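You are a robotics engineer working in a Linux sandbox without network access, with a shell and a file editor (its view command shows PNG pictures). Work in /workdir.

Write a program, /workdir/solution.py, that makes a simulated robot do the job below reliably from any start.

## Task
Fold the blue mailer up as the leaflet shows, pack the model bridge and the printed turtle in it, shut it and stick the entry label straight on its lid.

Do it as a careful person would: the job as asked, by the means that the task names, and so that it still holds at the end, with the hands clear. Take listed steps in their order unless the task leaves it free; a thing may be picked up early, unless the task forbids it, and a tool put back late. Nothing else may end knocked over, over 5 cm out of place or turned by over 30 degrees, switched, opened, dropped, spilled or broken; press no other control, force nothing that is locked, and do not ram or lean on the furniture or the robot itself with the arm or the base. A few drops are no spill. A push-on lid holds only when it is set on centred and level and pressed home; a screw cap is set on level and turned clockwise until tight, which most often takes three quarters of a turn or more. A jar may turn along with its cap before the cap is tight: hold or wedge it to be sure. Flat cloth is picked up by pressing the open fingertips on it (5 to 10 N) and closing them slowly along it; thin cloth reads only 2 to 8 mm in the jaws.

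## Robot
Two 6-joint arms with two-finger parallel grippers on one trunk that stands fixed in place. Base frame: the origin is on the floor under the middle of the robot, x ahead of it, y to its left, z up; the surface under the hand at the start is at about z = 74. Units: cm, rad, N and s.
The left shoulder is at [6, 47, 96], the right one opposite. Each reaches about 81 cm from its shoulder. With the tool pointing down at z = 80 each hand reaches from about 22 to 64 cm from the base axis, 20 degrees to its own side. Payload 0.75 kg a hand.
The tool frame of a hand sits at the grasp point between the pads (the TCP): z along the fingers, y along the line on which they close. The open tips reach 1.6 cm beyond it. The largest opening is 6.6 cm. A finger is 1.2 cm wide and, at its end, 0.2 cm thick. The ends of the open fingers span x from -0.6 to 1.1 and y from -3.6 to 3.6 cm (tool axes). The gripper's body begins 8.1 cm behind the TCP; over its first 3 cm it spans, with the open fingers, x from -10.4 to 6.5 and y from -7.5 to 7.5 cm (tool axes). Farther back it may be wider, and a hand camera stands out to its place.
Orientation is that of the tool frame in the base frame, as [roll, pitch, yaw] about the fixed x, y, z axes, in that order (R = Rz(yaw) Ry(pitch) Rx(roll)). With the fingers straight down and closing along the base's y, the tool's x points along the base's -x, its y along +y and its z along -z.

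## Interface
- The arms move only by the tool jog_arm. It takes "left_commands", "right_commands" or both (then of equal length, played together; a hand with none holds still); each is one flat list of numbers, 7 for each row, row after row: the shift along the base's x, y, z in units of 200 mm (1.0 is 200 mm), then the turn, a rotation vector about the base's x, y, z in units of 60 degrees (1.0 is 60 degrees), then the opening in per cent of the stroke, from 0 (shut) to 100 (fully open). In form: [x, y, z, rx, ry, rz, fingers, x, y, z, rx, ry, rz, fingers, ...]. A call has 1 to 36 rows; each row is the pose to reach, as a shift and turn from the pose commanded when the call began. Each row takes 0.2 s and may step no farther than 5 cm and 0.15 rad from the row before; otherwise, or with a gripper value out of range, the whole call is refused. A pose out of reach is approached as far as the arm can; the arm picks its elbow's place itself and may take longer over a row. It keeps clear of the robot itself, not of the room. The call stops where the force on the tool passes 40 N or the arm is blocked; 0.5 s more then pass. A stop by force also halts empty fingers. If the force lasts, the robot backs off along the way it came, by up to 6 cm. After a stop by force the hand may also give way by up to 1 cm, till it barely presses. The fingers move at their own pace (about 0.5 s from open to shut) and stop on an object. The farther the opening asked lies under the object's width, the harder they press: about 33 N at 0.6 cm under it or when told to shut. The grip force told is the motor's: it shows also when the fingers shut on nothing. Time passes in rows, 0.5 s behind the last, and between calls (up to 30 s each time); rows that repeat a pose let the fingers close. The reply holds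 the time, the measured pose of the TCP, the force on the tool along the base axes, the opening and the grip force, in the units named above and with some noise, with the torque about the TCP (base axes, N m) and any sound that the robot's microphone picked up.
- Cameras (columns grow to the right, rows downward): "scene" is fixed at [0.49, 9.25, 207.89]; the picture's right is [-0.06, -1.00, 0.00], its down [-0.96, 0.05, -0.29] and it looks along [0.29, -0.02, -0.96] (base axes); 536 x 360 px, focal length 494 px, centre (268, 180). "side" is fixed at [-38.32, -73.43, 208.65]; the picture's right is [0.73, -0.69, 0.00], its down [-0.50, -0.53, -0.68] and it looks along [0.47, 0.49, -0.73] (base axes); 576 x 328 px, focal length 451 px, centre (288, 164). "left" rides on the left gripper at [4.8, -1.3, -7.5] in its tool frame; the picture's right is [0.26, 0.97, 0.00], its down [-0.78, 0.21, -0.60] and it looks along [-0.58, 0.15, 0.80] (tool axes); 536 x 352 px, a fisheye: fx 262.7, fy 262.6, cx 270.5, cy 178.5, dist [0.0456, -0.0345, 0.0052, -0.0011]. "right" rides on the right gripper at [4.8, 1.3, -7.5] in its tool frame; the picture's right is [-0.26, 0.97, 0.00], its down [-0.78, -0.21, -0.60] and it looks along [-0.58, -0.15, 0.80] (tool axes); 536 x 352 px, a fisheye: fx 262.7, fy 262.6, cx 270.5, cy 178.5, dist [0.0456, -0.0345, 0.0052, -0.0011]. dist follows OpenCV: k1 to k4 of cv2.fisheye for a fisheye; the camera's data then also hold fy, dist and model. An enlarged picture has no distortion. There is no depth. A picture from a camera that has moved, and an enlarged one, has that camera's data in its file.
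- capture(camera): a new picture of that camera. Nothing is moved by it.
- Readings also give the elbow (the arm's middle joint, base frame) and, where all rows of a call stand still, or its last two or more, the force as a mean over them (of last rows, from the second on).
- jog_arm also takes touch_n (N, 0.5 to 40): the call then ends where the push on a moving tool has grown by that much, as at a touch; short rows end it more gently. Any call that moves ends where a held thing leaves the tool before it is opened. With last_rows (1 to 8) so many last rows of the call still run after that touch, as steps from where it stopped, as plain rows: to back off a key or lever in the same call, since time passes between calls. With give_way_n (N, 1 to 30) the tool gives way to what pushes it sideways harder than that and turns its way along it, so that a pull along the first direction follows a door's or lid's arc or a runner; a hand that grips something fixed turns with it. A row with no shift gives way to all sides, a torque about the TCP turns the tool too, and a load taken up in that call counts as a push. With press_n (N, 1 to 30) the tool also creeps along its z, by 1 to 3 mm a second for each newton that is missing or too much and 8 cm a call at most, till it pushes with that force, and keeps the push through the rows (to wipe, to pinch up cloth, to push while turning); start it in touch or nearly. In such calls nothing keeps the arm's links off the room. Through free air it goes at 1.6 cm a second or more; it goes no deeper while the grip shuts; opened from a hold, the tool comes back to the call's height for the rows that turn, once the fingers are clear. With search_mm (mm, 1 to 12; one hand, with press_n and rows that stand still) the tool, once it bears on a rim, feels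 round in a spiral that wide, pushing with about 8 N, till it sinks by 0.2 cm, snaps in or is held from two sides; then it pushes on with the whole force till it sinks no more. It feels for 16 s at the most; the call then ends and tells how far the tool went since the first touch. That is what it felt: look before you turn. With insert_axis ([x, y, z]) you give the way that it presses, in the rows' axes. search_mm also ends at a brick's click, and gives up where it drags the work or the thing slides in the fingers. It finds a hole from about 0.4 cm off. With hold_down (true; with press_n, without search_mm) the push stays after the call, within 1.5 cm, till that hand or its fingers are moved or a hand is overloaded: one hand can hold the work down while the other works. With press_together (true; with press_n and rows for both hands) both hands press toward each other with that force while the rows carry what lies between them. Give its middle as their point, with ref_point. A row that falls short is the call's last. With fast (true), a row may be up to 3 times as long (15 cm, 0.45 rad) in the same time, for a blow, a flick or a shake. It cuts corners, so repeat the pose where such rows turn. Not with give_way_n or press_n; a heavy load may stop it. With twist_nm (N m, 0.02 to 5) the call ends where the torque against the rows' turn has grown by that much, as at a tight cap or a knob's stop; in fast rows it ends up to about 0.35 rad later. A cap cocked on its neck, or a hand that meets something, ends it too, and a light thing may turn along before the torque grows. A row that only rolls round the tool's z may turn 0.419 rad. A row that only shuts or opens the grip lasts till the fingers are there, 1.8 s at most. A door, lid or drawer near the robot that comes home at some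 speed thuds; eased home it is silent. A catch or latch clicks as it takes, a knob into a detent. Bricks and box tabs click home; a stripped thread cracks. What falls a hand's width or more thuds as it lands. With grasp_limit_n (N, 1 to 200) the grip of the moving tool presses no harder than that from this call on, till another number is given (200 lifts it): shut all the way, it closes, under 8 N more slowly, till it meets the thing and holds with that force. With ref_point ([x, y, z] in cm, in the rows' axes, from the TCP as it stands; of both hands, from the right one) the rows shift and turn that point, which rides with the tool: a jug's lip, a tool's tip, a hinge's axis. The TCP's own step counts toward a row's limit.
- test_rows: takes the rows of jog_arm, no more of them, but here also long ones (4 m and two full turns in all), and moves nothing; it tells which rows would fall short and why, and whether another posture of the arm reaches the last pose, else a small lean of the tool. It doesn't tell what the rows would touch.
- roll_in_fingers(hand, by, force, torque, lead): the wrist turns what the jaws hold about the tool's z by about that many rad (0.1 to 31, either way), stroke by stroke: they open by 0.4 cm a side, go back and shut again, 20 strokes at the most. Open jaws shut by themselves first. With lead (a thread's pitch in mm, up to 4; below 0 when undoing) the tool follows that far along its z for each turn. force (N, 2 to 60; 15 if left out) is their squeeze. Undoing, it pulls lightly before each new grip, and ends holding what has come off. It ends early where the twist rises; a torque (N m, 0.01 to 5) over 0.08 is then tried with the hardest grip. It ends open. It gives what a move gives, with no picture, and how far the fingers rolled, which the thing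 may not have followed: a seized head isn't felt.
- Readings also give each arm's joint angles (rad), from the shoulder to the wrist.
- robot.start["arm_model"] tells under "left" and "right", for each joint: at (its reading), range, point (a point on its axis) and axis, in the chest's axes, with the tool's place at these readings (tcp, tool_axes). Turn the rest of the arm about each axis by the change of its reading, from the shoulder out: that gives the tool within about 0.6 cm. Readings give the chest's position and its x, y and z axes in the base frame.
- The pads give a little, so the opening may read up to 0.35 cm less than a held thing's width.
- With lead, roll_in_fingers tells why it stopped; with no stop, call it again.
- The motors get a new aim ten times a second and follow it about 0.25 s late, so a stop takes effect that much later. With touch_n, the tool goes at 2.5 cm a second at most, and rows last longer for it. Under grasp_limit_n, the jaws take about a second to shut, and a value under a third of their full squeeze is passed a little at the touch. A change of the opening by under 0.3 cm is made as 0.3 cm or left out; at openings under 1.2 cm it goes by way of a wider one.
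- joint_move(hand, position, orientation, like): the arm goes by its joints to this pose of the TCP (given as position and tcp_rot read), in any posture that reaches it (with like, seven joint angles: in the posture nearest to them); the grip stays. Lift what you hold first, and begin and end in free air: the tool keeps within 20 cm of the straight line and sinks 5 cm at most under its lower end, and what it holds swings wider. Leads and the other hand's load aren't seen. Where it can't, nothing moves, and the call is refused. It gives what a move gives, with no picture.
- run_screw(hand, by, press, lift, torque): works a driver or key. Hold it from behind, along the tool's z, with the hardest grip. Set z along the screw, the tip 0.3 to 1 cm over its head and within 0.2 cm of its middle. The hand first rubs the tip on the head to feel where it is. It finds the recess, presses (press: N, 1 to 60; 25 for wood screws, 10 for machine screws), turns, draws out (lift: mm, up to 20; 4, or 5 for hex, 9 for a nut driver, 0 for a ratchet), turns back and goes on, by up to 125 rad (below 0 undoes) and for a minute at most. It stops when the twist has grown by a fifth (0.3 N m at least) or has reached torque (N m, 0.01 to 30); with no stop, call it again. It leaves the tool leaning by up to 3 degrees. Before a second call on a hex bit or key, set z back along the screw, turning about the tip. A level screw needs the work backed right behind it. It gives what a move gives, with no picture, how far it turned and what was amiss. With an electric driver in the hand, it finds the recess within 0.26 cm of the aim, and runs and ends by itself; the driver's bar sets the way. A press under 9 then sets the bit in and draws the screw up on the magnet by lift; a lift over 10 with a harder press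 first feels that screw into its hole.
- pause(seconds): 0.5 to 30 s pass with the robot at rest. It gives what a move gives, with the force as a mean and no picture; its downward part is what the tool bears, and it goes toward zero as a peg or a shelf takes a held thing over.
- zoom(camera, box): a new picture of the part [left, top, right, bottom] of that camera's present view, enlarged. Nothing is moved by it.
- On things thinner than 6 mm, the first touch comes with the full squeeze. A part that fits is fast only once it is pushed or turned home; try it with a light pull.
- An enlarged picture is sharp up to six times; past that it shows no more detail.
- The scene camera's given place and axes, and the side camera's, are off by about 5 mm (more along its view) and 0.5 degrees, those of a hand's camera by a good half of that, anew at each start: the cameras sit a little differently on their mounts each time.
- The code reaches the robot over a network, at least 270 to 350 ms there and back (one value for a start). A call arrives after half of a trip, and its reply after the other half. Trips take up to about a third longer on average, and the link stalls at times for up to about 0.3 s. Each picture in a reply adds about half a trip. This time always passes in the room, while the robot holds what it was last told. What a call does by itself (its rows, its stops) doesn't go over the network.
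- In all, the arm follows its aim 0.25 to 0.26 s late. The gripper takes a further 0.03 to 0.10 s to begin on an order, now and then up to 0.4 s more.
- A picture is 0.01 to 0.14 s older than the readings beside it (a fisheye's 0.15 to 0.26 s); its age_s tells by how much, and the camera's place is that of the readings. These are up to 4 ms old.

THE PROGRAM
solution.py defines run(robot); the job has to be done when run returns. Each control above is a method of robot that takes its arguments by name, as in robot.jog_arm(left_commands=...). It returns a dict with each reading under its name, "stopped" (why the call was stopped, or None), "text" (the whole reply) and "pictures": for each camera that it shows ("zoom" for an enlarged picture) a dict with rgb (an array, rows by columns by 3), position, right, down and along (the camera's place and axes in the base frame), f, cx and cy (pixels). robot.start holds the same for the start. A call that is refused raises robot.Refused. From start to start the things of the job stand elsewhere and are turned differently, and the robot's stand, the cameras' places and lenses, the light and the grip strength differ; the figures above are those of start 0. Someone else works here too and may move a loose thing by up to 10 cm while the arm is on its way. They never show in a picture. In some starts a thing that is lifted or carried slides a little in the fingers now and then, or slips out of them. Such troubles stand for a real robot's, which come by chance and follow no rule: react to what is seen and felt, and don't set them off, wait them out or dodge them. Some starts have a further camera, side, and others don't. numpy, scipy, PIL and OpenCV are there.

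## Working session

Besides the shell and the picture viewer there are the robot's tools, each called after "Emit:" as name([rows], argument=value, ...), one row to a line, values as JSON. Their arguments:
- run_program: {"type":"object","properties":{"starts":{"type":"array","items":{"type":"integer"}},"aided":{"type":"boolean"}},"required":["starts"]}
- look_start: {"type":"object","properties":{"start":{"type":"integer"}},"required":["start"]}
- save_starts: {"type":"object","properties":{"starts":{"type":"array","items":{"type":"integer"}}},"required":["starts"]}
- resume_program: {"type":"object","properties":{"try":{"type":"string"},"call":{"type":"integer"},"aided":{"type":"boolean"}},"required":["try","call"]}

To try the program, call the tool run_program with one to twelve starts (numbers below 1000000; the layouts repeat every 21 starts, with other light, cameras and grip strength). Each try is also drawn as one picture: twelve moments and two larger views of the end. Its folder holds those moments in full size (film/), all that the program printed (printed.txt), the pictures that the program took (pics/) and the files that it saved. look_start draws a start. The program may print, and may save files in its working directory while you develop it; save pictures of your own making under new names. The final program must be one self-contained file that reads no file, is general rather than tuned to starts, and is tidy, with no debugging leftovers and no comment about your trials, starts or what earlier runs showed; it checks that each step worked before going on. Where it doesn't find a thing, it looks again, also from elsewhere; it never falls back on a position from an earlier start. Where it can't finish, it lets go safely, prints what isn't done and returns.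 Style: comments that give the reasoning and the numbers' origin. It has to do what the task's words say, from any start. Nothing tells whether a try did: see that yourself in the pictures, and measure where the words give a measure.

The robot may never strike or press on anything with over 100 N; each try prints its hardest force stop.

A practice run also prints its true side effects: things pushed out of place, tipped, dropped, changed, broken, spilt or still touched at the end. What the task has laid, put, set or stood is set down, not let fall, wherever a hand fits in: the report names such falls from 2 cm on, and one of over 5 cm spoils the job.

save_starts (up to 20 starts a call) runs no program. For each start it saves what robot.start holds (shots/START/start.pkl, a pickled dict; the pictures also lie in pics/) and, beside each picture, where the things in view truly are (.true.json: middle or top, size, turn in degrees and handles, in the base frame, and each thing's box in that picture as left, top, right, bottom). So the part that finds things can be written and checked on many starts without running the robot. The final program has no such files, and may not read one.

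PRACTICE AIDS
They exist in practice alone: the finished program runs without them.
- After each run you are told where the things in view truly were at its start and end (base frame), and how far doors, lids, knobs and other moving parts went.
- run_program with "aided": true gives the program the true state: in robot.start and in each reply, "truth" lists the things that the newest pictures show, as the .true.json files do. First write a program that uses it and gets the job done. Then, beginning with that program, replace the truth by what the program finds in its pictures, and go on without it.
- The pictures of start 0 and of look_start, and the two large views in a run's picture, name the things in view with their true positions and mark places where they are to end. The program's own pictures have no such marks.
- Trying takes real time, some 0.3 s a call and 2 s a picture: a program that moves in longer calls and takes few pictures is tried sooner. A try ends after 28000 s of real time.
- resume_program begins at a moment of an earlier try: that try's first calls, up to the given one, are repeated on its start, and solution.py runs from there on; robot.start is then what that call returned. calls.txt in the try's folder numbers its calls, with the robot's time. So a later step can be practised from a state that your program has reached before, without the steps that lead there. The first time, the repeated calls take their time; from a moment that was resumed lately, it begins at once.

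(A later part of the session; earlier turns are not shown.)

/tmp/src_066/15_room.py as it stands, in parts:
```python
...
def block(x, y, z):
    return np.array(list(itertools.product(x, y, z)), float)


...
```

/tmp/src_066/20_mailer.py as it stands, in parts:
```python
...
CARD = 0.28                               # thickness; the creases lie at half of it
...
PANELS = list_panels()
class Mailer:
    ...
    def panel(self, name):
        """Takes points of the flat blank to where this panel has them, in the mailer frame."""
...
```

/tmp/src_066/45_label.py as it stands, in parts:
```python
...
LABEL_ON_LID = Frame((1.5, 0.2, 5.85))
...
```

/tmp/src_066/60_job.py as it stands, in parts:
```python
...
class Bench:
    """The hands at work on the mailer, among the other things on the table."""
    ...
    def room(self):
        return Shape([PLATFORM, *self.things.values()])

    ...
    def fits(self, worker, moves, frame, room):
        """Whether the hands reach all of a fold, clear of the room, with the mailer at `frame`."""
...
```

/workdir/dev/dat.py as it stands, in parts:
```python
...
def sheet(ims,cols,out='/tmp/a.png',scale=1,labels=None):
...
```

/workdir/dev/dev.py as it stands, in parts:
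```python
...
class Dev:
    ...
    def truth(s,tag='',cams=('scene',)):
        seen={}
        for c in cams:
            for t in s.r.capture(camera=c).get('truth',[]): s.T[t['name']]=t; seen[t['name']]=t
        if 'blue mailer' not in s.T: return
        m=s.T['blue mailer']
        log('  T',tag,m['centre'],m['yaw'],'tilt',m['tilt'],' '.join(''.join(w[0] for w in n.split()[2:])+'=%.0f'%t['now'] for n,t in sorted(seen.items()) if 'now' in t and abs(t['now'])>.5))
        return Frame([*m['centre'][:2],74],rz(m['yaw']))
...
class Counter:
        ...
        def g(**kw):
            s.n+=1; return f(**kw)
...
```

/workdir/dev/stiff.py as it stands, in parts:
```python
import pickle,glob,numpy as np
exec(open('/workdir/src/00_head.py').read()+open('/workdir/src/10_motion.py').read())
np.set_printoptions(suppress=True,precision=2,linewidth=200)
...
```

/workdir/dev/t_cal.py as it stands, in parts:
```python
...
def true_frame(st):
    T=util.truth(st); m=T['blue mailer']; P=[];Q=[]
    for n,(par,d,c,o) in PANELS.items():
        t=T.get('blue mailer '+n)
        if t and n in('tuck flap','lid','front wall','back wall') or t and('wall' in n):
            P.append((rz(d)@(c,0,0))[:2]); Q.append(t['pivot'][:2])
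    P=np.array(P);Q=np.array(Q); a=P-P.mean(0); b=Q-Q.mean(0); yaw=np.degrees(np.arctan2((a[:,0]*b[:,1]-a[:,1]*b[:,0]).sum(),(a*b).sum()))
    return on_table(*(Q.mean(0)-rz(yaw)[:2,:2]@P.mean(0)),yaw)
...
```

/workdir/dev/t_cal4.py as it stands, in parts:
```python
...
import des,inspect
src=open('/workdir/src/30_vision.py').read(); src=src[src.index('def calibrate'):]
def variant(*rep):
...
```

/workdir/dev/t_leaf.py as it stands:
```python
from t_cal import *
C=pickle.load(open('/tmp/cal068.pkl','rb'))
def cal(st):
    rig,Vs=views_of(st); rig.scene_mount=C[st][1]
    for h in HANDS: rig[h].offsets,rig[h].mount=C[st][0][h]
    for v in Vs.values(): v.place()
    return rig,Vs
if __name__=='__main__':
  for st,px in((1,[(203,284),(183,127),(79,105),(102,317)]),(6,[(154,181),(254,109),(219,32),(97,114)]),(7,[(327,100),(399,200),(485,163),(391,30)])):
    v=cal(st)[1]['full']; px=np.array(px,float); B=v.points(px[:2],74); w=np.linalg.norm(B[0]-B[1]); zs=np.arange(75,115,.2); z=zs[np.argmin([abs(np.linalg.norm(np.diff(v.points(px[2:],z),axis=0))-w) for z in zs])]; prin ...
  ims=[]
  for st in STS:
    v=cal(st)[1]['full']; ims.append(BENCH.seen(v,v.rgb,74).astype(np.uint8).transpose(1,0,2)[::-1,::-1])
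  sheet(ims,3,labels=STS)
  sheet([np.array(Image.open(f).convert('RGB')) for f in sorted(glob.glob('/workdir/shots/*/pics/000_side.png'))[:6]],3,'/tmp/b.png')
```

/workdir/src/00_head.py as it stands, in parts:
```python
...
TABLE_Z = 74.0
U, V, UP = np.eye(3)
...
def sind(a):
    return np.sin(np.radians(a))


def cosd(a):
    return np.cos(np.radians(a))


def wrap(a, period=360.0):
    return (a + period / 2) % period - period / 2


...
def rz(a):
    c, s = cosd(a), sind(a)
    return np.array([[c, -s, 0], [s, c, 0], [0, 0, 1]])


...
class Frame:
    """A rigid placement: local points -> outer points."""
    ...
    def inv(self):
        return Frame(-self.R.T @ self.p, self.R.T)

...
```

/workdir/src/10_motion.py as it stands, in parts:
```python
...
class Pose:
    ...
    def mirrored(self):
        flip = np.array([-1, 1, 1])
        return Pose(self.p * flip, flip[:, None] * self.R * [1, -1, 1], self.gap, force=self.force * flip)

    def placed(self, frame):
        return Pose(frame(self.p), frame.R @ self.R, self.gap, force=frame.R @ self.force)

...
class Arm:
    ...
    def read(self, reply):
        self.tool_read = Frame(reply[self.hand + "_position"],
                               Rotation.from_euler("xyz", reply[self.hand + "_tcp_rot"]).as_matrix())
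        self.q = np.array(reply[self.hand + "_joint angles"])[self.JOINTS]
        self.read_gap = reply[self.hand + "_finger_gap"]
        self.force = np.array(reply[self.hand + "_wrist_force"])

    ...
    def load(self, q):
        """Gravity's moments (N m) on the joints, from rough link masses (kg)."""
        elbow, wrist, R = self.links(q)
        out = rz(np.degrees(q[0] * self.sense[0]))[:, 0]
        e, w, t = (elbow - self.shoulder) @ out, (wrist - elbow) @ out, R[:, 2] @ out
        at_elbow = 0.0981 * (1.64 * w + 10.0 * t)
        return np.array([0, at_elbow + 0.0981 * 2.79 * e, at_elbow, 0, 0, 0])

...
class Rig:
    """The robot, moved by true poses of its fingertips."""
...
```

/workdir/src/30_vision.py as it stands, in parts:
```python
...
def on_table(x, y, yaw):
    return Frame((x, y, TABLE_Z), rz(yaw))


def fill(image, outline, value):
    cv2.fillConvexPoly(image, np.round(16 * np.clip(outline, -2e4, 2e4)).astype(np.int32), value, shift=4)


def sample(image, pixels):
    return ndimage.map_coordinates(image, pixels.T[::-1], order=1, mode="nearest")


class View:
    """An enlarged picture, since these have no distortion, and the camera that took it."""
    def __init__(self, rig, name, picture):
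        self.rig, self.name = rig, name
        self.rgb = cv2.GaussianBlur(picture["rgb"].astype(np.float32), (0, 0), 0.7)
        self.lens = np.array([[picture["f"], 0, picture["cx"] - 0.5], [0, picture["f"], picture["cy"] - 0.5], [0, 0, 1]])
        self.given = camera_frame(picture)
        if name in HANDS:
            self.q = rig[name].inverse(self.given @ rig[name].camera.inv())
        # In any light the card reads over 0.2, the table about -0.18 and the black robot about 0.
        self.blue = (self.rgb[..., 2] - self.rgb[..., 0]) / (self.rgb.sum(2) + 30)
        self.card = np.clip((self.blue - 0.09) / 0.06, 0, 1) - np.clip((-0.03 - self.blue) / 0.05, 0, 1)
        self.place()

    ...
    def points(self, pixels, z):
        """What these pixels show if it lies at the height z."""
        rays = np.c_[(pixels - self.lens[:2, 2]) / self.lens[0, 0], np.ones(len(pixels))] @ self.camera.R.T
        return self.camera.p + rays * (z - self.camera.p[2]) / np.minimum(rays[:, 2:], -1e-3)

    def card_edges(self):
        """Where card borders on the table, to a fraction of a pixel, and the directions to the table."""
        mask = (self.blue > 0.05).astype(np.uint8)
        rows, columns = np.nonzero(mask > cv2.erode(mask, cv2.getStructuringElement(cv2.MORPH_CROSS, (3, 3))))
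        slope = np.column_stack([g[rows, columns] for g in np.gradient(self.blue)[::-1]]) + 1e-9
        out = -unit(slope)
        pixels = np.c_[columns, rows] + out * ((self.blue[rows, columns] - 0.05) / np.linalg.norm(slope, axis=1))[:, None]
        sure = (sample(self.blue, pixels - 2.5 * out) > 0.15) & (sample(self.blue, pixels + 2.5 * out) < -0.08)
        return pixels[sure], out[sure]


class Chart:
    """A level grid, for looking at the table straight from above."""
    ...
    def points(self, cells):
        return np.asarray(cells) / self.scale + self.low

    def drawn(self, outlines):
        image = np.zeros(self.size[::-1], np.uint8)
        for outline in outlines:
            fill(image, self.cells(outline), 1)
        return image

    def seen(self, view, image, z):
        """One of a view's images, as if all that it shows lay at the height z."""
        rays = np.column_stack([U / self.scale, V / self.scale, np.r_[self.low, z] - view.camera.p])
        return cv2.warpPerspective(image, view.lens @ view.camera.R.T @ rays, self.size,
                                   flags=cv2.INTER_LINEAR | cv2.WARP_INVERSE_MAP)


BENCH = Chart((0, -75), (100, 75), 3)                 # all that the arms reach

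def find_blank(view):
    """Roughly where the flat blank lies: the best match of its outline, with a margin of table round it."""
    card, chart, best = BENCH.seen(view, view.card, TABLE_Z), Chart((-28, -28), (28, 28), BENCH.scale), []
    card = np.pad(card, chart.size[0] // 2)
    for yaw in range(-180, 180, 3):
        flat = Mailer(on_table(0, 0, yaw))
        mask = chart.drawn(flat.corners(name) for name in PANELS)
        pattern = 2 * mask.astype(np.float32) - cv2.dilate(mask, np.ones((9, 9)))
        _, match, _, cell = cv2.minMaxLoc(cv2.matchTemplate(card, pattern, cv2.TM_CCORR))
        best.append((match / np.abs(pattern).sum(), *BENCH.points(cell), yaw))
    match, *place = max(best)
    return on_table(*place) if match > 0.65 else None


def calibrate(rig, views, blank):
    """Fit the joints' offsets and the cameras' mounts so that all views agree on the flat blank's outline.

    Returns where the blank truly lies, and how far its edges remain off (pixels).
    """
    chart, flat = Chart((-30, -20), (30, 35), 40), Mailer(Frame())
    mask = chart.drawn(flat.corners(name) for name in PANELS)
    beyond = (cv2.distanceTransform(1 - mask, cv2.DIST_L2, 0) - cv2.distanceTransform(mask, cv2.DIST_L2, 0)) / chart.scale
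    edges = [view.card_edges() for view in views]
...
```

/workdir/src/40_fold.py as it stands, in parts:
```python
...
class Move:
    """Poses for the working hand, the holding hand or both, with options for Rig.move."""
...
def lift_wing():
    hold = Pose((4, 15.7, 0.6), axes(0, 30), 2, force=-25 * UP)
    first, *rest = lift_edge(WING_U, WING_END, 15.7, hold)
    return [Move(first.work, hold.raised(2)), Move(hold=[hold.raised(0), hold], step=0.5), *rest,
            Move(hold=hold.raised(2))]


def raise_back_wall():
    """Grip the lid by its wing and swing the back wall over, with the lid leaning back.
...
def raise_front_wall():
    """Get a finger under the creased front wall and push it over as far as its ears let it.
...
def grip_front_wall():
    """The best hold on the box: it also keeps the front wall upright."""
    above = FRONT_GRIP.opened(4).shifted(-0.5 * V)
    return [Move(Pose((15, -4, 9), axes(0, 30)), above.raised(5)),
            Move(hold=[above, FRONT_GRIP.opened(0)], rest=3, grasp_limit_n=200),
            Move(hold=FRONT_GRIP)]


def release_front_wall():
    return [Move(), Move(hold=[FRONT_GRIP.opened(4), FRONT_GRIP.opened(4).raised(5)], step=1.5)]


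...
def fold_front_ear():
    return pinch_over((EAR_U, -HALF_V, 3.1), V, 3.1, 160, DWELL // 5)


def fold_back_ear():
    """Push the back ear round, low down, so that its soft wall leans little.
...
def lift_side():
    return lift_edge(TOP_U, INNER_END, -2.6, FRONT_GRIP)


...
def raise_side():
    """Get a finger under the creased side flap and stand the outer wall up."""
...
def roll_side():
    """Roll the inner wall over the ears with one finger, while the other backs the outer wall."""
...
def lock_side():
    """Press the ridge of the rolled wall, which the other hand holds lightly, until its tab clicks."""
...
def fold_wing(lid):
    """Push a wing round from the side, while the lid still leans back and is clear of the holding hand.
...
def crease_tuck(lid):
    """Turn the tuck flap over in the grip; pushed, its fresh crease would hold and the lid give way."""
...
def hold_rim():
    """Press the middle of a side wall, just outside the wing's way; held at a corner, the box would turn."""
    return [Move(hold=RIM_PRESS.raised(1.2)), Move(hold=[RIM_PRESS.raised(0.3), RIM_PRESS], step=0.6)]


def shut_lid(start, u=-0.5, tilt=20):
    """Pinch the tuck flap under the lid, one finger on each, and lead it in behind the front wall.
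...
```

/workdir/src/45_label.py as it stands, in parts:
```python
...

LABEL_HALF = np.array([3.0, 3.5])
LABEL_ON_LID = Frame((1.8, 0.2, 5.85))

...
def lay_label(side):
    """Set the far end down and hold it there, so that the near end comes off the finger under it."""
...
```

View /tmp/a.png

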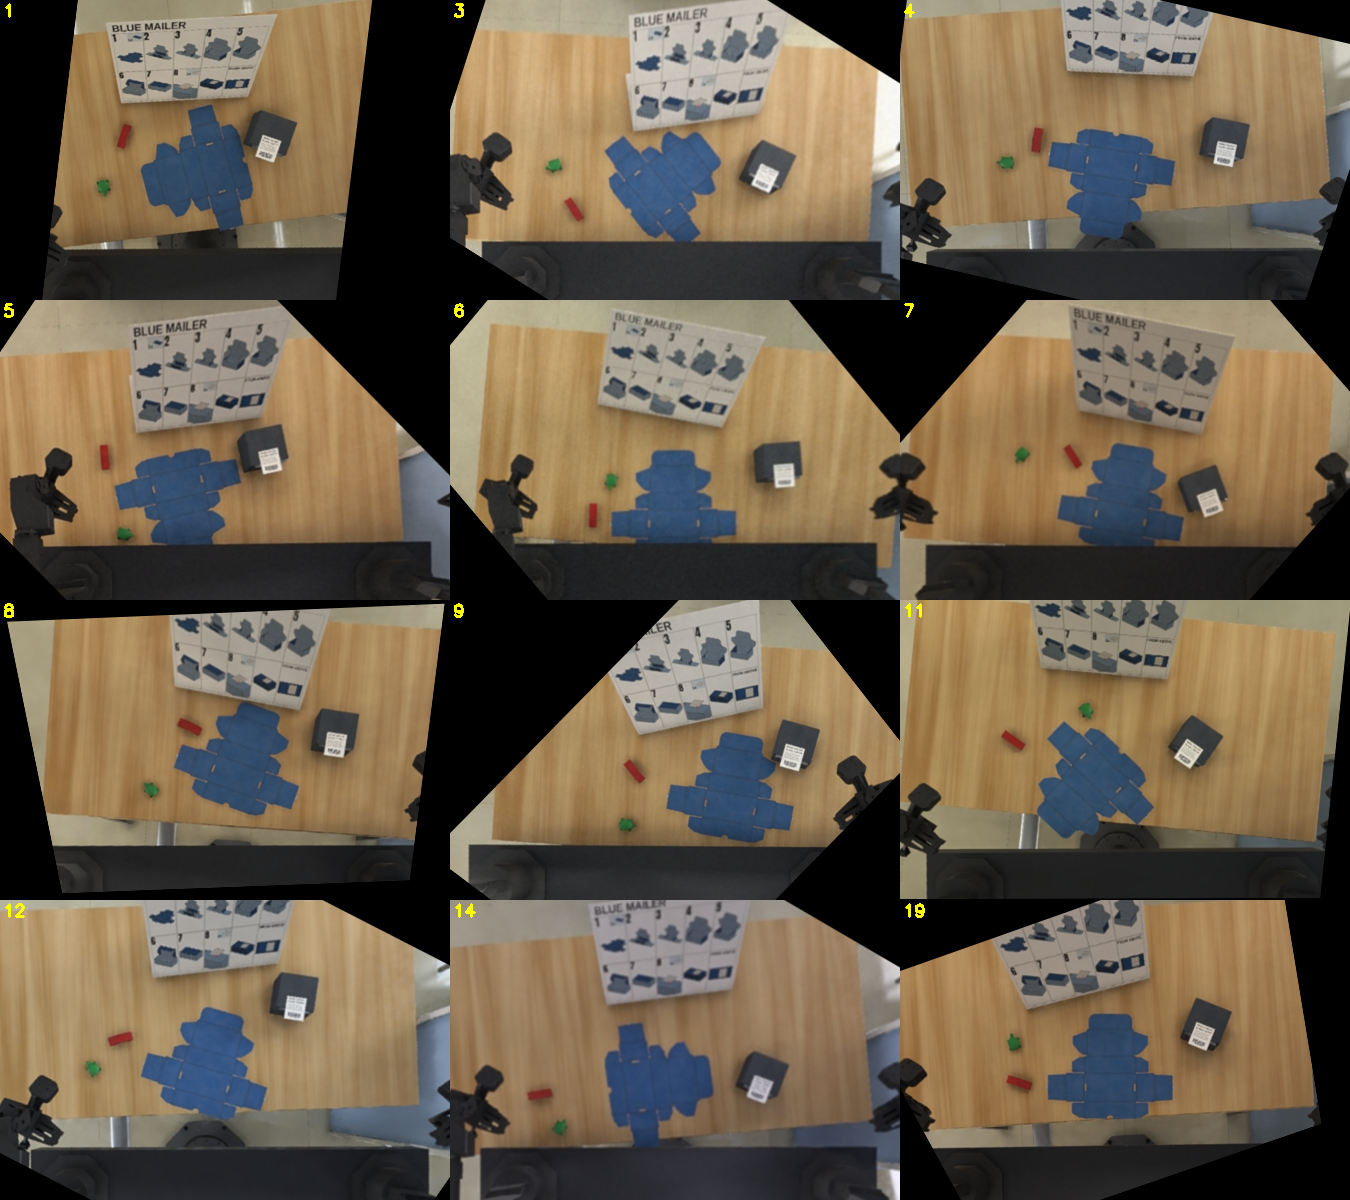

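View /tmp/b.png

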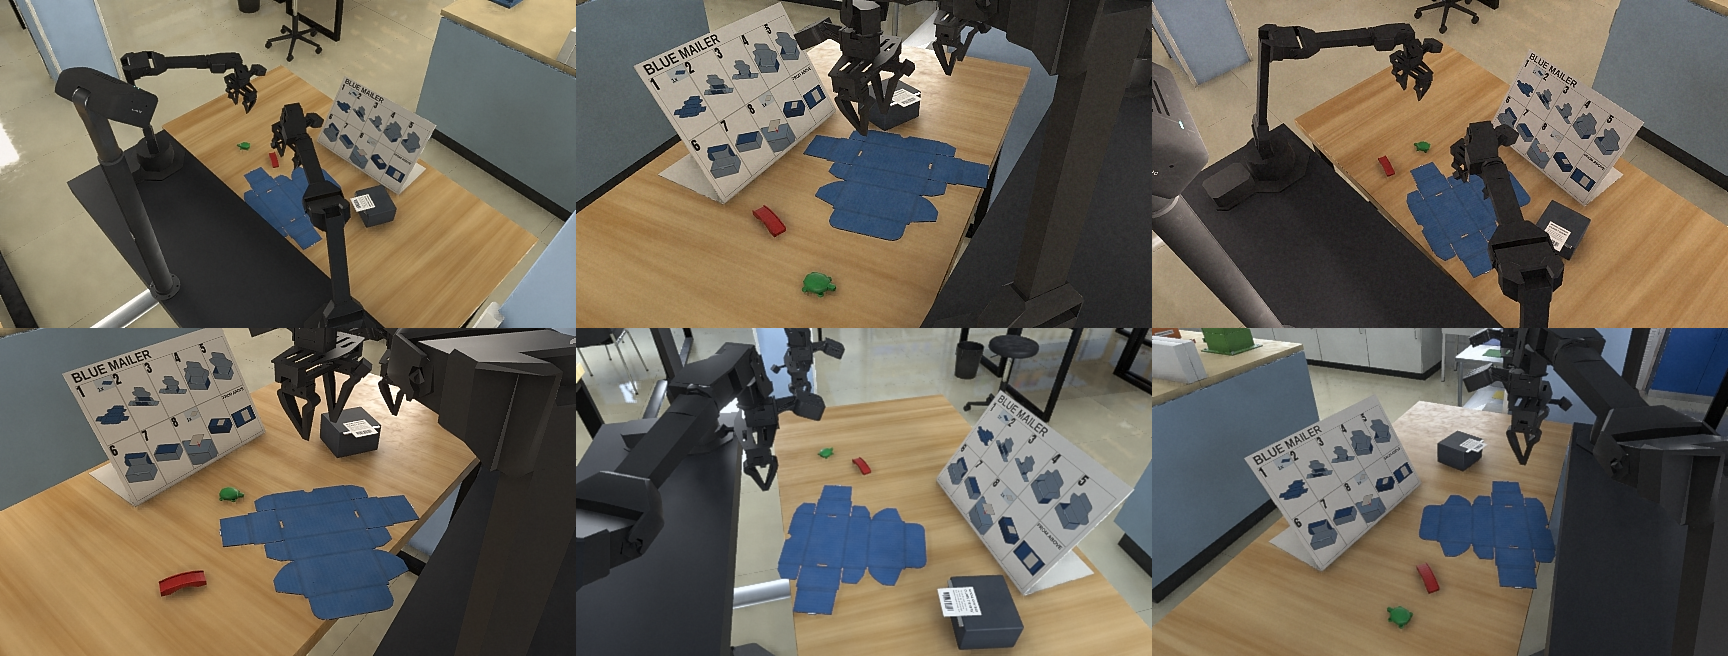

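```bash
cd /workdir && python3 - <<'EOF'
p='/workdir/src/30_vision.py'; s=open(p).read()
a=s.index("def find_blank"); b=s.index("def calibrate")
s=s[:a]+'''def best_match(chart, image, outlines, margin, yaws=range(-180, 180, 3)):
    """Where a shape lies best in an image that is 1 inside it and -1 round it, and how well (up to 1)."""
    reach = np.ceil(max(np.linalg.norm(outline, axis=1).max() for outline in outlines) + margin)
    patch, best = Chart((-reach, -reach), (reach, reach), chart.scale), []
    image = np.pad(np.float32(image), patch.size[0] // 2)
    for yaw in yaws:
        turned = [np.asarray(outline) @ rz(yaw)[:2, :2].T for outline in outlines]
        pattern = 2 * np.float32(patch.drawn(turned)) - patch.drawn(turned, margin)
        _, match, _, cell = cv2.minMaxLoc(cv2.matchTemplate(image, pattern, cv2.TM_CCORR))
        best.append((match / np.abs(pattern).sum(), *chart.points(cell), yaw))
    match, *place = max(best)
    return on_table(*place), match


def largest_patch(mask):
    patches, count = ndimage.label(mask)
    return patches == 1 + np.argmax(np.bincount(patches.ravel(), minlength=2)[1:])


def find_table(view):
    """The outline of as much of the table as the view shows."""
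    wood = BENCH.seen(view, np.float32(view.wood), TABLE_Z) > 0.5
    cells = np.argwhere(largest_patch(ndimage.binary_opening(wood, iterations=2)))[:, ::-1]
    return BENCH.points(cells[ConvexHull(cells).vertices]) if len(cells) > 9000 else None


def find_blank(view):
    place, match = best_match(BENCH, BENCH.seen(view, view.card, TABLE_Z), [panel[3] for panel in PANELS.values()], 1.4)
    return place if match > 0.65 else None


def find_leaflet(view, table):
    """The corners of the leaflet's stand: it is 42 cm wide and 27 high, and leans back by 14."""
    paper = np.float32(view.light > 0.6) - 2 * view.wood - (view.card > 0)
    foot = [(0, -21), (9, -21), (9, 21), (0, 21)]
    place, match = best_match(BENCH, BENCH.seen(view, paper, TABLE_Z) * BENCH.drawn([table]), [foot], 3, range(-45, 46))
    corners = np.r_[block((-0.3, 14), (-21.5, 21.5), [0]), block([13.7], (-21.5, 21.5), [27.5])]
    return place(corners) if match > 0.3 else None


def find_label(view, chart):
    """The white label on the dark feeder, with its y axis pointing into that."""
    white = np.float32((view.light > 0.8) & ~view.wood & (view.card <= 0))
    white = cv2.morphologyEx(chart.seen(view, white, LABEL_Z), cv2.MORPH_CLOSE, np.ones((chart.scale | 1,) * 2))
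    dark = chart.seen(view, np.float32(view.light < 0.65), LABEL_Z) * (1 - white)
    image = white - dark - 0.5 * chart.seen(view, np.float32(view.wood), LABEL_Z)
    place, match = best_match(chart, image, [rectangle(*LABEL_HALF)], 1.4, np.arange(0, 180, 9 / chart.scale))
    ahead, behind = (sample(dark, chart.cells(place(block((-4, 0, 4), (5 * s, 7 * s, 9 * s), [0])))).mean() for s in (1, -1))
    return place @ Frame((LABEL_Z - TABLE_Z) * UP, rz(180 * (behind > ahead))) if match > 0.65 else None


def find_toy(view, chart, toy):
    """A toy by its colour, with its x axis along it."""
    mask = chart.seen(view, np.float32(view.shows(toy)), TABLE_Z + toy.level)
    place, match = best_match(chart, 2 * mask - 1, toy.outlines, 0.7, range(-180, 180, 3))
    return place if match > 0.5 else None


'''+s[b:]
s=s.replace('''    def drawn(self, outlines):
        image = np.zeros(self.size[::-1], np.uint8)
        for outline in outlines:
            fill(image, self.cells(outline), 1)
        return image
''','''    def drawn(self, outlines, margin=0.0):
        """A mask of the hulls of some sets of points, and of a margin round them."""
        image = np.zeros(self.size[::-1], np.uint8)
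        for outline in outlines:
            fill(image, cv2.convexHull(np.float32(self.cells(outline))), 1)
        return cv2.dilate(image, cv2.getStructuringElement(cv2.MORPH_ELLIPSE, (2 * round(margin * self.scale) + 1,) * 2))
''')
s=s.replace('''        # In any light the card reads over 0.2, the table about -0.18 and the black robot about 0.
        self.blue = (self.rgb[..., 2] - self.rgb[..., 0]) / (self.rgb.sum(2) + 30)
''','''        self.shares = self.rgb / (self.rgb.sum(2, keepdims=True) + 30)
        red, green, blue = np.moveaxis(self.shares, 2, 0)
        # In any light the card reads over 0.2, the table about -0.18 and the black robot about 0.
        self.blue = blue - red
        self.wood = (self.blue < -0.09) & (np.abs(red - green - 0.1) < 0.055)
        self.light = self.rgb.mean(2) / (np.median(self.rgb[self.wood].mean(1)) if self.wood.any() else 130)
''')
s=s.replace('''    def card_edges(self):''','''    def shows(self, toy):
        """The pixels that have a toy's colour."""
        return self.shares[..., toy.colour] - np.delete(self.shares, toy.colour, 2).max(2) > toy.purity

    def card_edges(self):''')
open(p,'w').write(s)
open('/workdir/src/25_things.py','w').write('''
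# ---------------------------------------------------------------- the toys and the label

def rectangle(x, y):
    return np.array([(-x, -y), (x, -y), (x, y), (-x, y)])


def oval(x, y, half_x, half_y):
    return np.array([(x + half_x * cosd(a), y + half_y * sind(a)) for a in range(0, 360, 30)])


# A toy's main colour and by how much that leads, the height at which its outline is widest,
# that outline, its width, and its place in the box (mailer frame).
Toy = collections.namedtuple("Toy", "name colour purity level outlines width place")
BRIDGE = Toy("bridge", 0, 0.24, 0.9, [rectangle(4.0, 1.3)], 2.6, Frame((-2.7, 0.1, CARD), rz(180)))
TURTLE = Toy("turtle", 1, 0.08, 0.6,
             [oval(-0.55, 0, 2.2, 1.85), oval(2.0, 0, 0.75, 0.5)]
             + [oval(x, y, 0.5, 0.45) for x in (-1.8, 0.75) for y in (-1.65, 1.65)],
             4.2, Frame((3.9, 0.3, CARD), rz(-90)))

LABEL_HALF = (3.0, 3.5)
LABEL_Z = TABLE_Z + 7.5                   # on top of its feeder
FEEDER = block((-6, 6), (-1.1, 10.7), (-7.5, 0))      # in the label's frame

''')
p='/workdir/src/45_label.py'; s=open(p).read(); s=s.replace("LABEL_HALF = np.array([3.0, 3.5])\n",""); open(p,'w').write(s)
p='/workdir/src/00_head.py'; s=open(p).read(); open(p,'w').write("import collections\n"+s)
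EOF
cat > dev/t_find.py <<'EOF'
from t_leaf import *
import des
M=[]; bm=des.best_match
def spy(*a,**k): r=bm(*a,**k); M.append(r[1]); return r
des.best_match=spy
ims=[]; ims2=[]
for st in STS:
    rig,Vs=cal(st); v=Vs['full']; T=util.truth(st); M.clear(); t0=time.time()
    G=calibrate(rig,[x for k,x in Vs.items() if k=='blank' or isinstance(k,tuple)],true_frame(st))[0]; K=true_frame(st)@G.inv(); t0=time.time()
    tab=find_table(v); lf=find_leaflet(v,tab); im=BENCH.seen(v,v.rgb,74).astype(np.uint8)
    def poly(P,c,ch=BENCH): cv2.polylines(im,[np.round(cv2.convexHull(np.float32(ch.cells(P)))).astype(np.int32)],True,c,1)
    poly(tab,(255,0,0)); poly(lf,(0,255,0)); L=find_label(v,BENCH); poly(L(FEEDER),(255,0,255)); ims.append(im.transpose(1,0,2)[::-1,::-1]); s=''
    for n,f,per,o in(('entry label',find_label,360,[rectangle(*LABEL_HALF)]),('model bridge',lambda v,c:find_toy(v,c,BRIDGE),180,BRIDGE.outlines),('printed turtle',lambda v,c:find_toy(v,c,TURTLE),360,TURTLE.outlines)):
        a=f(v,BENCH); ch=Chart(a.p[:2]-10,a.p[:2]+10,15); b=f(Vs[n],ch); e=Frame(T[n]['centre'],rz(T[n]['yaw'])).inv()@K@b; s+=' | %s %.1f'%(e.p[:2],wrap(e.yaw,per))
        if n[0]=='p':
            im=ch.seen(Vs[n],Vs[n].rgb,74.6).astype(np.uint8); [poly(b(np.c_[x,x[:,0]*0]),(255,0,0),ch) for x in o]; ims2.append(im[90:210,90:210])
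    print(st,np.array(M),s,'%.1fs'%(time.time()-t0))
sheet(ims+[cv2.resize(np.vstack([np.hstack(ims2[i+j:i+j+3]) for j in(0,3)]),(450,300)) for i in(0,6)],4,labels=STS+['',''],scale=.85)
EOF
cd dev && OMP_NUM_THREADS=1 python3 t_find.py
```

```text
1 [0.46 0.82 0.82 0.83 0.79 0.96 0.72 0.92]  | [0.03 0.12] -0.2 | [-0.01 -0.01] -0.4 | [-0.03  0.06] -0.4 2.1s
3 [0.46 0.85 0.85 0.95 0.71 0.97 0.7  0.88]  | [ 0.13 -0.08] -0.5 | [-0.18  0.04] -0.3 | [-0.24 -0.21] -2.3 2.1s
4 [0.44 0.84 0.84 0.84 0.79 0.9  0.75 0.89]  | [0.12 0.02] -0.0 | [-0.03 -0.1 ] -0.2 | [-0.05 -0.02] -1.2 2.0s
5 [0.45 0.86 0.86 0.85 0.79 0.93 0.72 0.9 ]  | [-0.17  0.3 ] 0.7 | [-0.29  0.2 ] -1.3 | [-0.03 -0.05] -0.3 2.0s
6 [0.48 0.77 0.77 0.85 0.7  0.94 0.64 0.92]  | [-0.1   0.16] 0.2 | [-0.11  0.11] 2.0 | [ 0.02 -0.18] -1.0 2.0s
7 [0.42 0.84 0.84 0.83 0.74 0.97 0.54 0.89]  | [-0.    0.08] 0.7 | [ 0.07 -0.06] 0.3 | [-0.11  0.11] -0.7 2.1s
8 [0.43 0.86 0.86 0.88 0.84 0.85 0.68 0.9 ]  | [0.03 0.11] -0.2 | [-0.12 -0.08] 0.8 | [0.02 0.01] -1.2 2.0s
9 [0.42 0.86 0.86 0.86 0.8  0.94 0.74 0.89]  | [-0.02  0.23] -0.3 | [-0.08  0.01] -0.7 | [-0.19  0.13] 1.3 1.9s
11 [0.4  0.89 0.89 0.86 0.79 0.96 0.68 0.91]  | [ 0.09 -0.02] -0.2 | [-0.12 -0.  ] -0.4 | [-0.12  0.09] 1.6 2.0s
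12 [0.42 0.86 0.86 0.92 0.77 0.9  0.73 0.9 ]  | [0.19 0.01] 0.3 | [-0.17 -0.14] -0.3 | [-0.05 -0.15] -0.3 2.1s
14 [0.45 0.78 0.78 0.83 0.71 0.93 0.61 0.92]  | [0.14 0.03] -0.7 | [-0.18  0.14] -1.1 | [-0.13 -0.07] 0.9 2.0s
19 [0.43 0.98 0.98 0.91 0.8  0.95 0.68 0.87]  | [0.05 0.11] -0.1 | [-0.24 -0.09] 0.1 | [-0.01 -0.08] 0.1 2.1s
```

View /tmp/a.png

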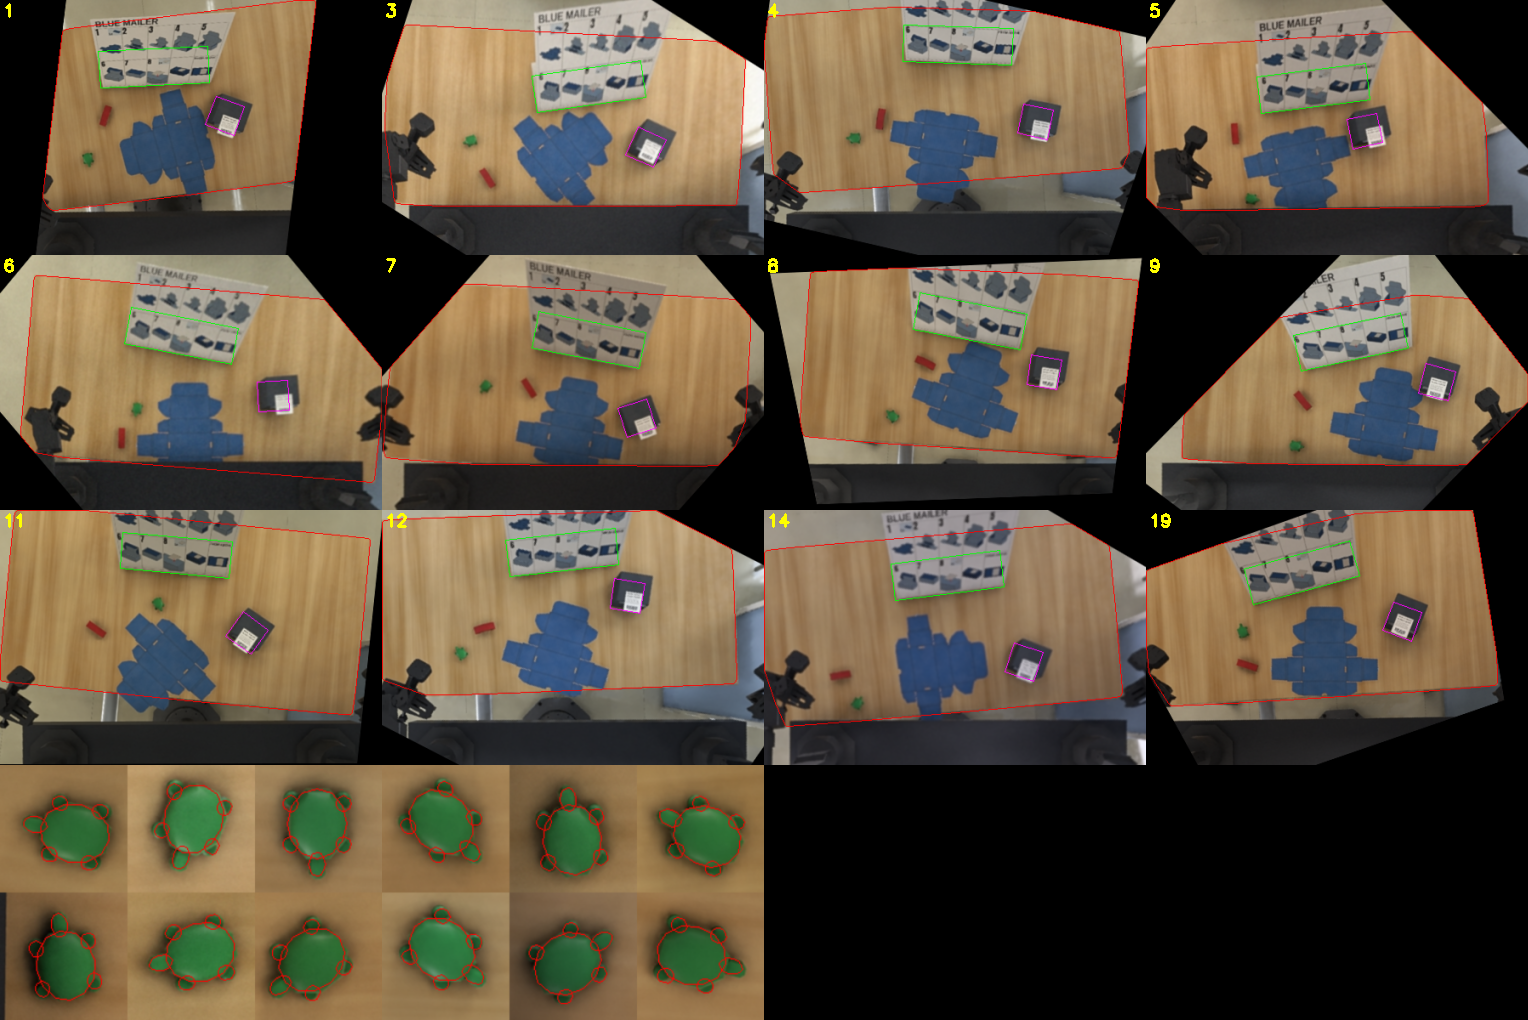

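```bash
cd /workdir && python3 - <<'EOF'
p='/workdir/src/25_things.py'; s=open(p).read()
s=s.replace("[oval(-0.55, 0, 2.2, 1.85), oval(2.0, 0, 0.75, 0.5)]","[oval(0, 0, 2.2, 1.85), oval(2.6, 0, 0.75, 0.5)]").replace("for x in (-1.8, 0.75) for y in (-1.65, 1.65)","for x in (-1.35, 1.35) for y in (-1.7, 1.7)").replace("Frame((3.9, 0.3, CARD), rz(-90))","Frame((3.9, 0.1, CARD), rz(-90))")
open(p,'w').write(s)
EOF
cat > dev/t_lay.py <<'EOF'
from t_leaf import *
LAY={}
for st in range(21):
    if st in STS: v=cal(st)[1]['full']; tab=find_table(v); lf=find_leaflet(v,tab)
    else:
        tabs=[]; lf=None
        for s in (st,st+21):
            if s>39: continue
            class R: start=pickle.load(open(f'/workdir/shots/{s}/start.pkl','rb'))
            v=View(Rig(R),'scene',R.start['pictures']['scene']); w=ndimage.binary_opening(BENCH.seen(v,np.float32(v.wood),74)>.5,iterations=5); c=np.argwhere(w)[:,::-1]; tabs.append(BENCH.points(c[ConvexHull(c).vertices])); l=find_leaflet(v,tabs[-1]); lf=l if l is not None else lf
        tab=np.vstack(tabs); tab=tab[ConvexHull(tab).vertices]
    T={**(util.truth(st+21) if st<19 else {}),**util.truth(st)}; g=lambda n:(*T[n]['centre'][:2],T[n]['yaw'])
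    LAY[st]=dict(table=tab,leaflet=lf,label=g('entry label'),bridge=g('model bridge'),turtle=g('printed turtle'),blank=g('blue mailer'))
    xs=np.arange(5,50,.5); edge=[xs[[cv2.pointPolygonTest(np.float32(tab),(x,y),False)>0 for x in xs]][0] for y in(15.,-15.)]; Fd=on_table(*g('entry label'))(FEEDER)
    print(st,'blank',g('blue mailer'),'edge',*edge,'leaf',*lf[[1,0],:2].round(),'feeder x %.0f..%.0f y<%.0f'%(Fd[:,0].min(),Fd[:,0].max(),Fd[:,1].max()),g('entry label')[2],'toys',np.round(g('model bridge')[:2]),np.round(g('printed turtle')[:2]))
pickle.dump(LAY,open('/workdir/dev/lay.pkl','wb'))
EOF
cd dev && OMP_NUM_THREADS=1 python3 t_lay.py
cat > t_reg.py <<'EOF'
from des import *
import time
class R: start=S
job=Bench(R); room=job.room()
side=grip_front_wall()+fold_back_ear()+fold_front_ear()+lift_side()+raise_side()+roll_side()+release_front_wall()+lock_side()
lay=[Move([p.placed(LABEL_ON_LID) for p in m.work],[p.mirrored().placed(LABEL_ON_LID).mirrored() for p in m.hold]) for m in lay_label(45)]
ST={'wing':lift_wing(),'back':raise_back_wall(),'front':raise_front_wall(),'ears':grip_front_wall()+fold_back_ear()+fold_front_ear(),'lift':lift_side()+raise_side(),'roll':roll_side()+lock_side(),'lidw':grip_front_wall()+fold_wing(-54),'tuck':crease_tuck(-54),'shut':hold_rim()+shut_lid(-50),'lay':lay}
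if __name__=='__main__':
  for yaw in(-75,-90,-105):
    print(yaw,' '.join(n.ljust(13) for n in ST),'(worker right; y=18..-18)')
    for x in range(46,25,-2): print(x,' ',*[''.join('#' if job.fits('right',m,on_table(x,y,yaw),room) else '.' for y in range(18,-19,-3)) for m in ST.values()])
EOF
time OMP_NUM_THREADS=1 python3 t_reg.py
```

```text
0 blank (30.5, 4.3, -100.0) edge 19.0 18.0 leaf [64. 19.] [ 65. -23.] feeder x 45..61 y<-13 -116.0 toys [44. 23.] [40. 38.]
1 blank (43.6, 2.9, 15.0) edge 22.0 25.5 leaf [65. 35.] [67. -7.] feeder x 47..62 y<-6 -110.0 toys [54. 33.] [37. 40.]
2 blank (39.9, -11.1, -96.0) edge 18.5 18.5 leaf [81. 17.] [ 75. -25.] feeder x 43..59 y<-29 -69.0 toys [58. 15.] [26. 13.]
3 blank (35.5, 7.8, -142.0) edge 19.5 19.5 leaf [56. 14.] [ 62. -29.] feeder x 34..50 y<-20 -115.0 toys [30. 34.] [44. 41.]
4 blank (45.4, 3.9, 81.0) edge 27.5 30.0 leaf [76. 20.] [ 74. -22.] feeder x 45..59 y<-25 -101.0 toys [53. 28.] [46. 39.]
5 blank (38.4, 15.2, 102.0) edge 18.0 18.5 leaf [55. 30.] [ 61. -13.] feeder x 41..55 y<-5 -79.0 toys [48. 39.] [22. 33.]
6 blank (24.8, 0.6, -90.0) edge 18.0 15.5 leaf [65. 26.] [ 57. -16.] feeder x 37..50 y<-26 -86.0 toys [28. 27.] [38. 21.]
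7 blank (26.9, 1.6, -100.0) edge 17.5 17.5 leaf [63. 16.] [ 55. -26.] feeder x 28..43 y<-17 -70.0 toys [47. 18.] [47. 35.]
8 blank (40.7, -3.6, -110.0) edge 25.5 23.5 leaf [71. 16.] [ 63. -26.] feeder x 47..60 y<-28 -99.0 toys [57. 12.] [37. 25.]
9 blank (30.5, -18.1, -100.0) edge 18.0 18.0 leaf [54. 14.] [ 63. -28.] feeder x 42..57 y<-31 -105.0 toys [42. 14.] [24. 16.]
10 blank (35.6, 1.7, -108.0) edge 20.5 20.0 leaf [70. 18.] [ 66. -25.] feeder x 45..59 y<-18 -79.0 toys [34. 29.] [48. 28.]
11 blank (42.2, 7.8, 46.0) edge 26.5 24.0 leaf [77. 28.] [ 73. -15.] feeder x 43..60 y<-14 -125.0 toys [53. 37.] [62. 12.]
12 blank (38.9, 7.0, -106.0) edge 28.5 30.0 leaf [74. 25.] [ 78. -18.] feeder x 59..73 y<-15 -99.0 toys [53. 35.] [44. 44.]
13 blank (29.8, -9.0, -75.0) edge 21.0 19.5 leaf [68. 22.] [ 59. -20.] feeder x 45..60 y<-30 -108.0 toys [44. 15.] [47. 26.]
14 blank (37.8, 12.0, -172.0) edge 19.5 22.0 leaf [64. 23.] [ 70. -19.] feeder x 32..48 y<-20 -111.0 toys [35. 45.] [24. 38.]
15 blank (31.4, 3.0, -90.0) edge 20.5 20.0 leaf [65. 33.] [ 63. -10.] feeder x 41..58 y<-13 -125.0 toys [40. 29.] [52. 29.]
16 blank (33.4, -4.8, -92.0) edge 23.0 24.0 leaf [79. 26.] [ 78. -17.] feeder x 41..58 y<-24 -119.0 toys [43. 14.] [46. 24.]
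17 blank (39.4, 3.1, -65.0) edge 26.0 24.0 leaf [72. 20.] [ 72. -23.] feeder x 52..66 y<-13 -79.0 toys [64. 27.] [35. 30.]
18 blank (39.8, 17.8, -107.0) edge 25.0 28.5 leaf [63. 35.] [69. -8.] feeder x 43..59 y<-13 -66.0 toys [56. 34.] [40. 44.]
19 blank (36.9, 4.8, -91.0) edge 26.0 28.0 leaf [63. 33.] [74. -9.] feeder x 47..63 y<-18 -113.0 toys [39. 35.] [52. 37.]
20 blank (32.6, -7.4, -93.0) edge 19.0 19.0 leaf [64. 23.] [ 65. -20.] feeder x 44..61 y<-22 -55.0 toys [28. 28.] [58. 18.]
-75 wing          back          front         ears          lift          roll          lidw          tuck          shut          lay           (worker right; y=18..-18)
46   ............. ............. .....######## ............. .....#######. ............. ............. ............. ............# ..#####......
44   ............. ............. ....########. .........#### ....######### ............. ............. ............. ...........## .#######.....
42   ............. ............. ....####..#.. .......###### ...########## .....#....... ............. ............. ..........### #########....
40   ............. ............. ............. ......######. ...########## .....##...... ............. ............. .........#..# #########....
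38   ........##... ............. ............. ....########. ..########### ....###...... ............. ............. ........#.... ..########...
36   .......####.. ............. ............. ...#########. ..########### ....###...... .........#### ..........### .......##.... ....######...
34   ......#####.. ............. ............. ...#########. ..########### ...####...... .......###### .........#### .......##.... ......#####..
32   .....#######. ............. ............. ..#######.##. .########.### ............. .....####.### .......###### ......###.... .............
30   .....#######. ........#.... ............. ............. ............. ............. ............. ......####### .....######.. .............
28   ....######### ............. ............. ............. ............. ............. ............. .....######## ............. .............
26   ....######### ............. ............. ............. ............. ............. ............. ....######### ............. .............
-90 wing          back          front         ears          lift          roll          lidw          tuck          shut          lay           (worker right; y=18..-18)
46   ............. ............. .....#####... ....########. ....########. ......##..... ............. ............. ..........##. ####.........
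44   ............. ............. ....######... ...#########. ...#########. .....###..... ........####. ............. .........###. #####........
42   ............. ............. ....######... ..########### ...########## ....####..... ......####### .........#### ........####. #####........
40   ............. ............. ...######.... ..########### ..########### ....####..... ....######### .......###### .......#####. ######.......
38   .....##...... .......##.... ............. ..########### ..########### ...#####..... ...########## ......####### .......###### #######......
36   ....####..... ......###.... ............. .############ .############ ...######.... ...########## ....######### ......####### ########.....
34   ....#####.... .....####.... ............. .##########.. .############ ............. ..########### ...########## .....######## .............
32   ...######.... ....#####.... ............. .#########... .############ ............. .############ ..########### .....######## .............
30   ...#######... ...#######... ............. .########.... ############# ............. ############# ..########### ....######### .............
28   ..#########.. ............. ............. ............. ############# ............. ............. .############ ....######### .............
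26   .##########.. ............. ............. ............. ............. ............. ............. ############# ...########## .............
-105 wing          back          front         ears          lift          roll          lidw          tuck          shut          lay           (worker right; y=18..-18)
46   ............. .......#..... .....####.... ....#######.. ...########.. .....####.... ...########.. .....######## ........##... #####........
44   ............. ......##..... .....#####... ...#########. ...#########. ....######... ..##########. ....######### .......####.. ######.......
42   ............. ....#####.... .....#####... ...#########. ..##########. ....######... .###########. ...########## ......######. #######......
40   ............. ...######.... ....######... ..#########.. ..########### ...#######... ############# ..########### ......####### #######......
38   ...#......... ..#######.... ............. ..#########.. ..########### ...#######... ############# ...########## .....######## ########.....
36   ..###........ .########.... ............. ..########... .############ ............. ############# ....######### ....######### .............
34   .#####....... ...#######... ............. ............. .##...####### ............. ############# .....######## ....######### .............
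32   .######...... ....######... ............. ............. .#....######. ............. ############# #.....####### ...########## .............
30   #######...... ............. ............. ............. ............. ............. ############# .#.....###### ...########## .............
28   ########..... ............. ............. ............. ............. ............. ############. .......###### ..########### .............
26   #########.... ............. ............. ............. ............. ............. ............. ........##### ............. .............
real	0m16.647s
user	0m16.514s
sys	0m0.064s
```

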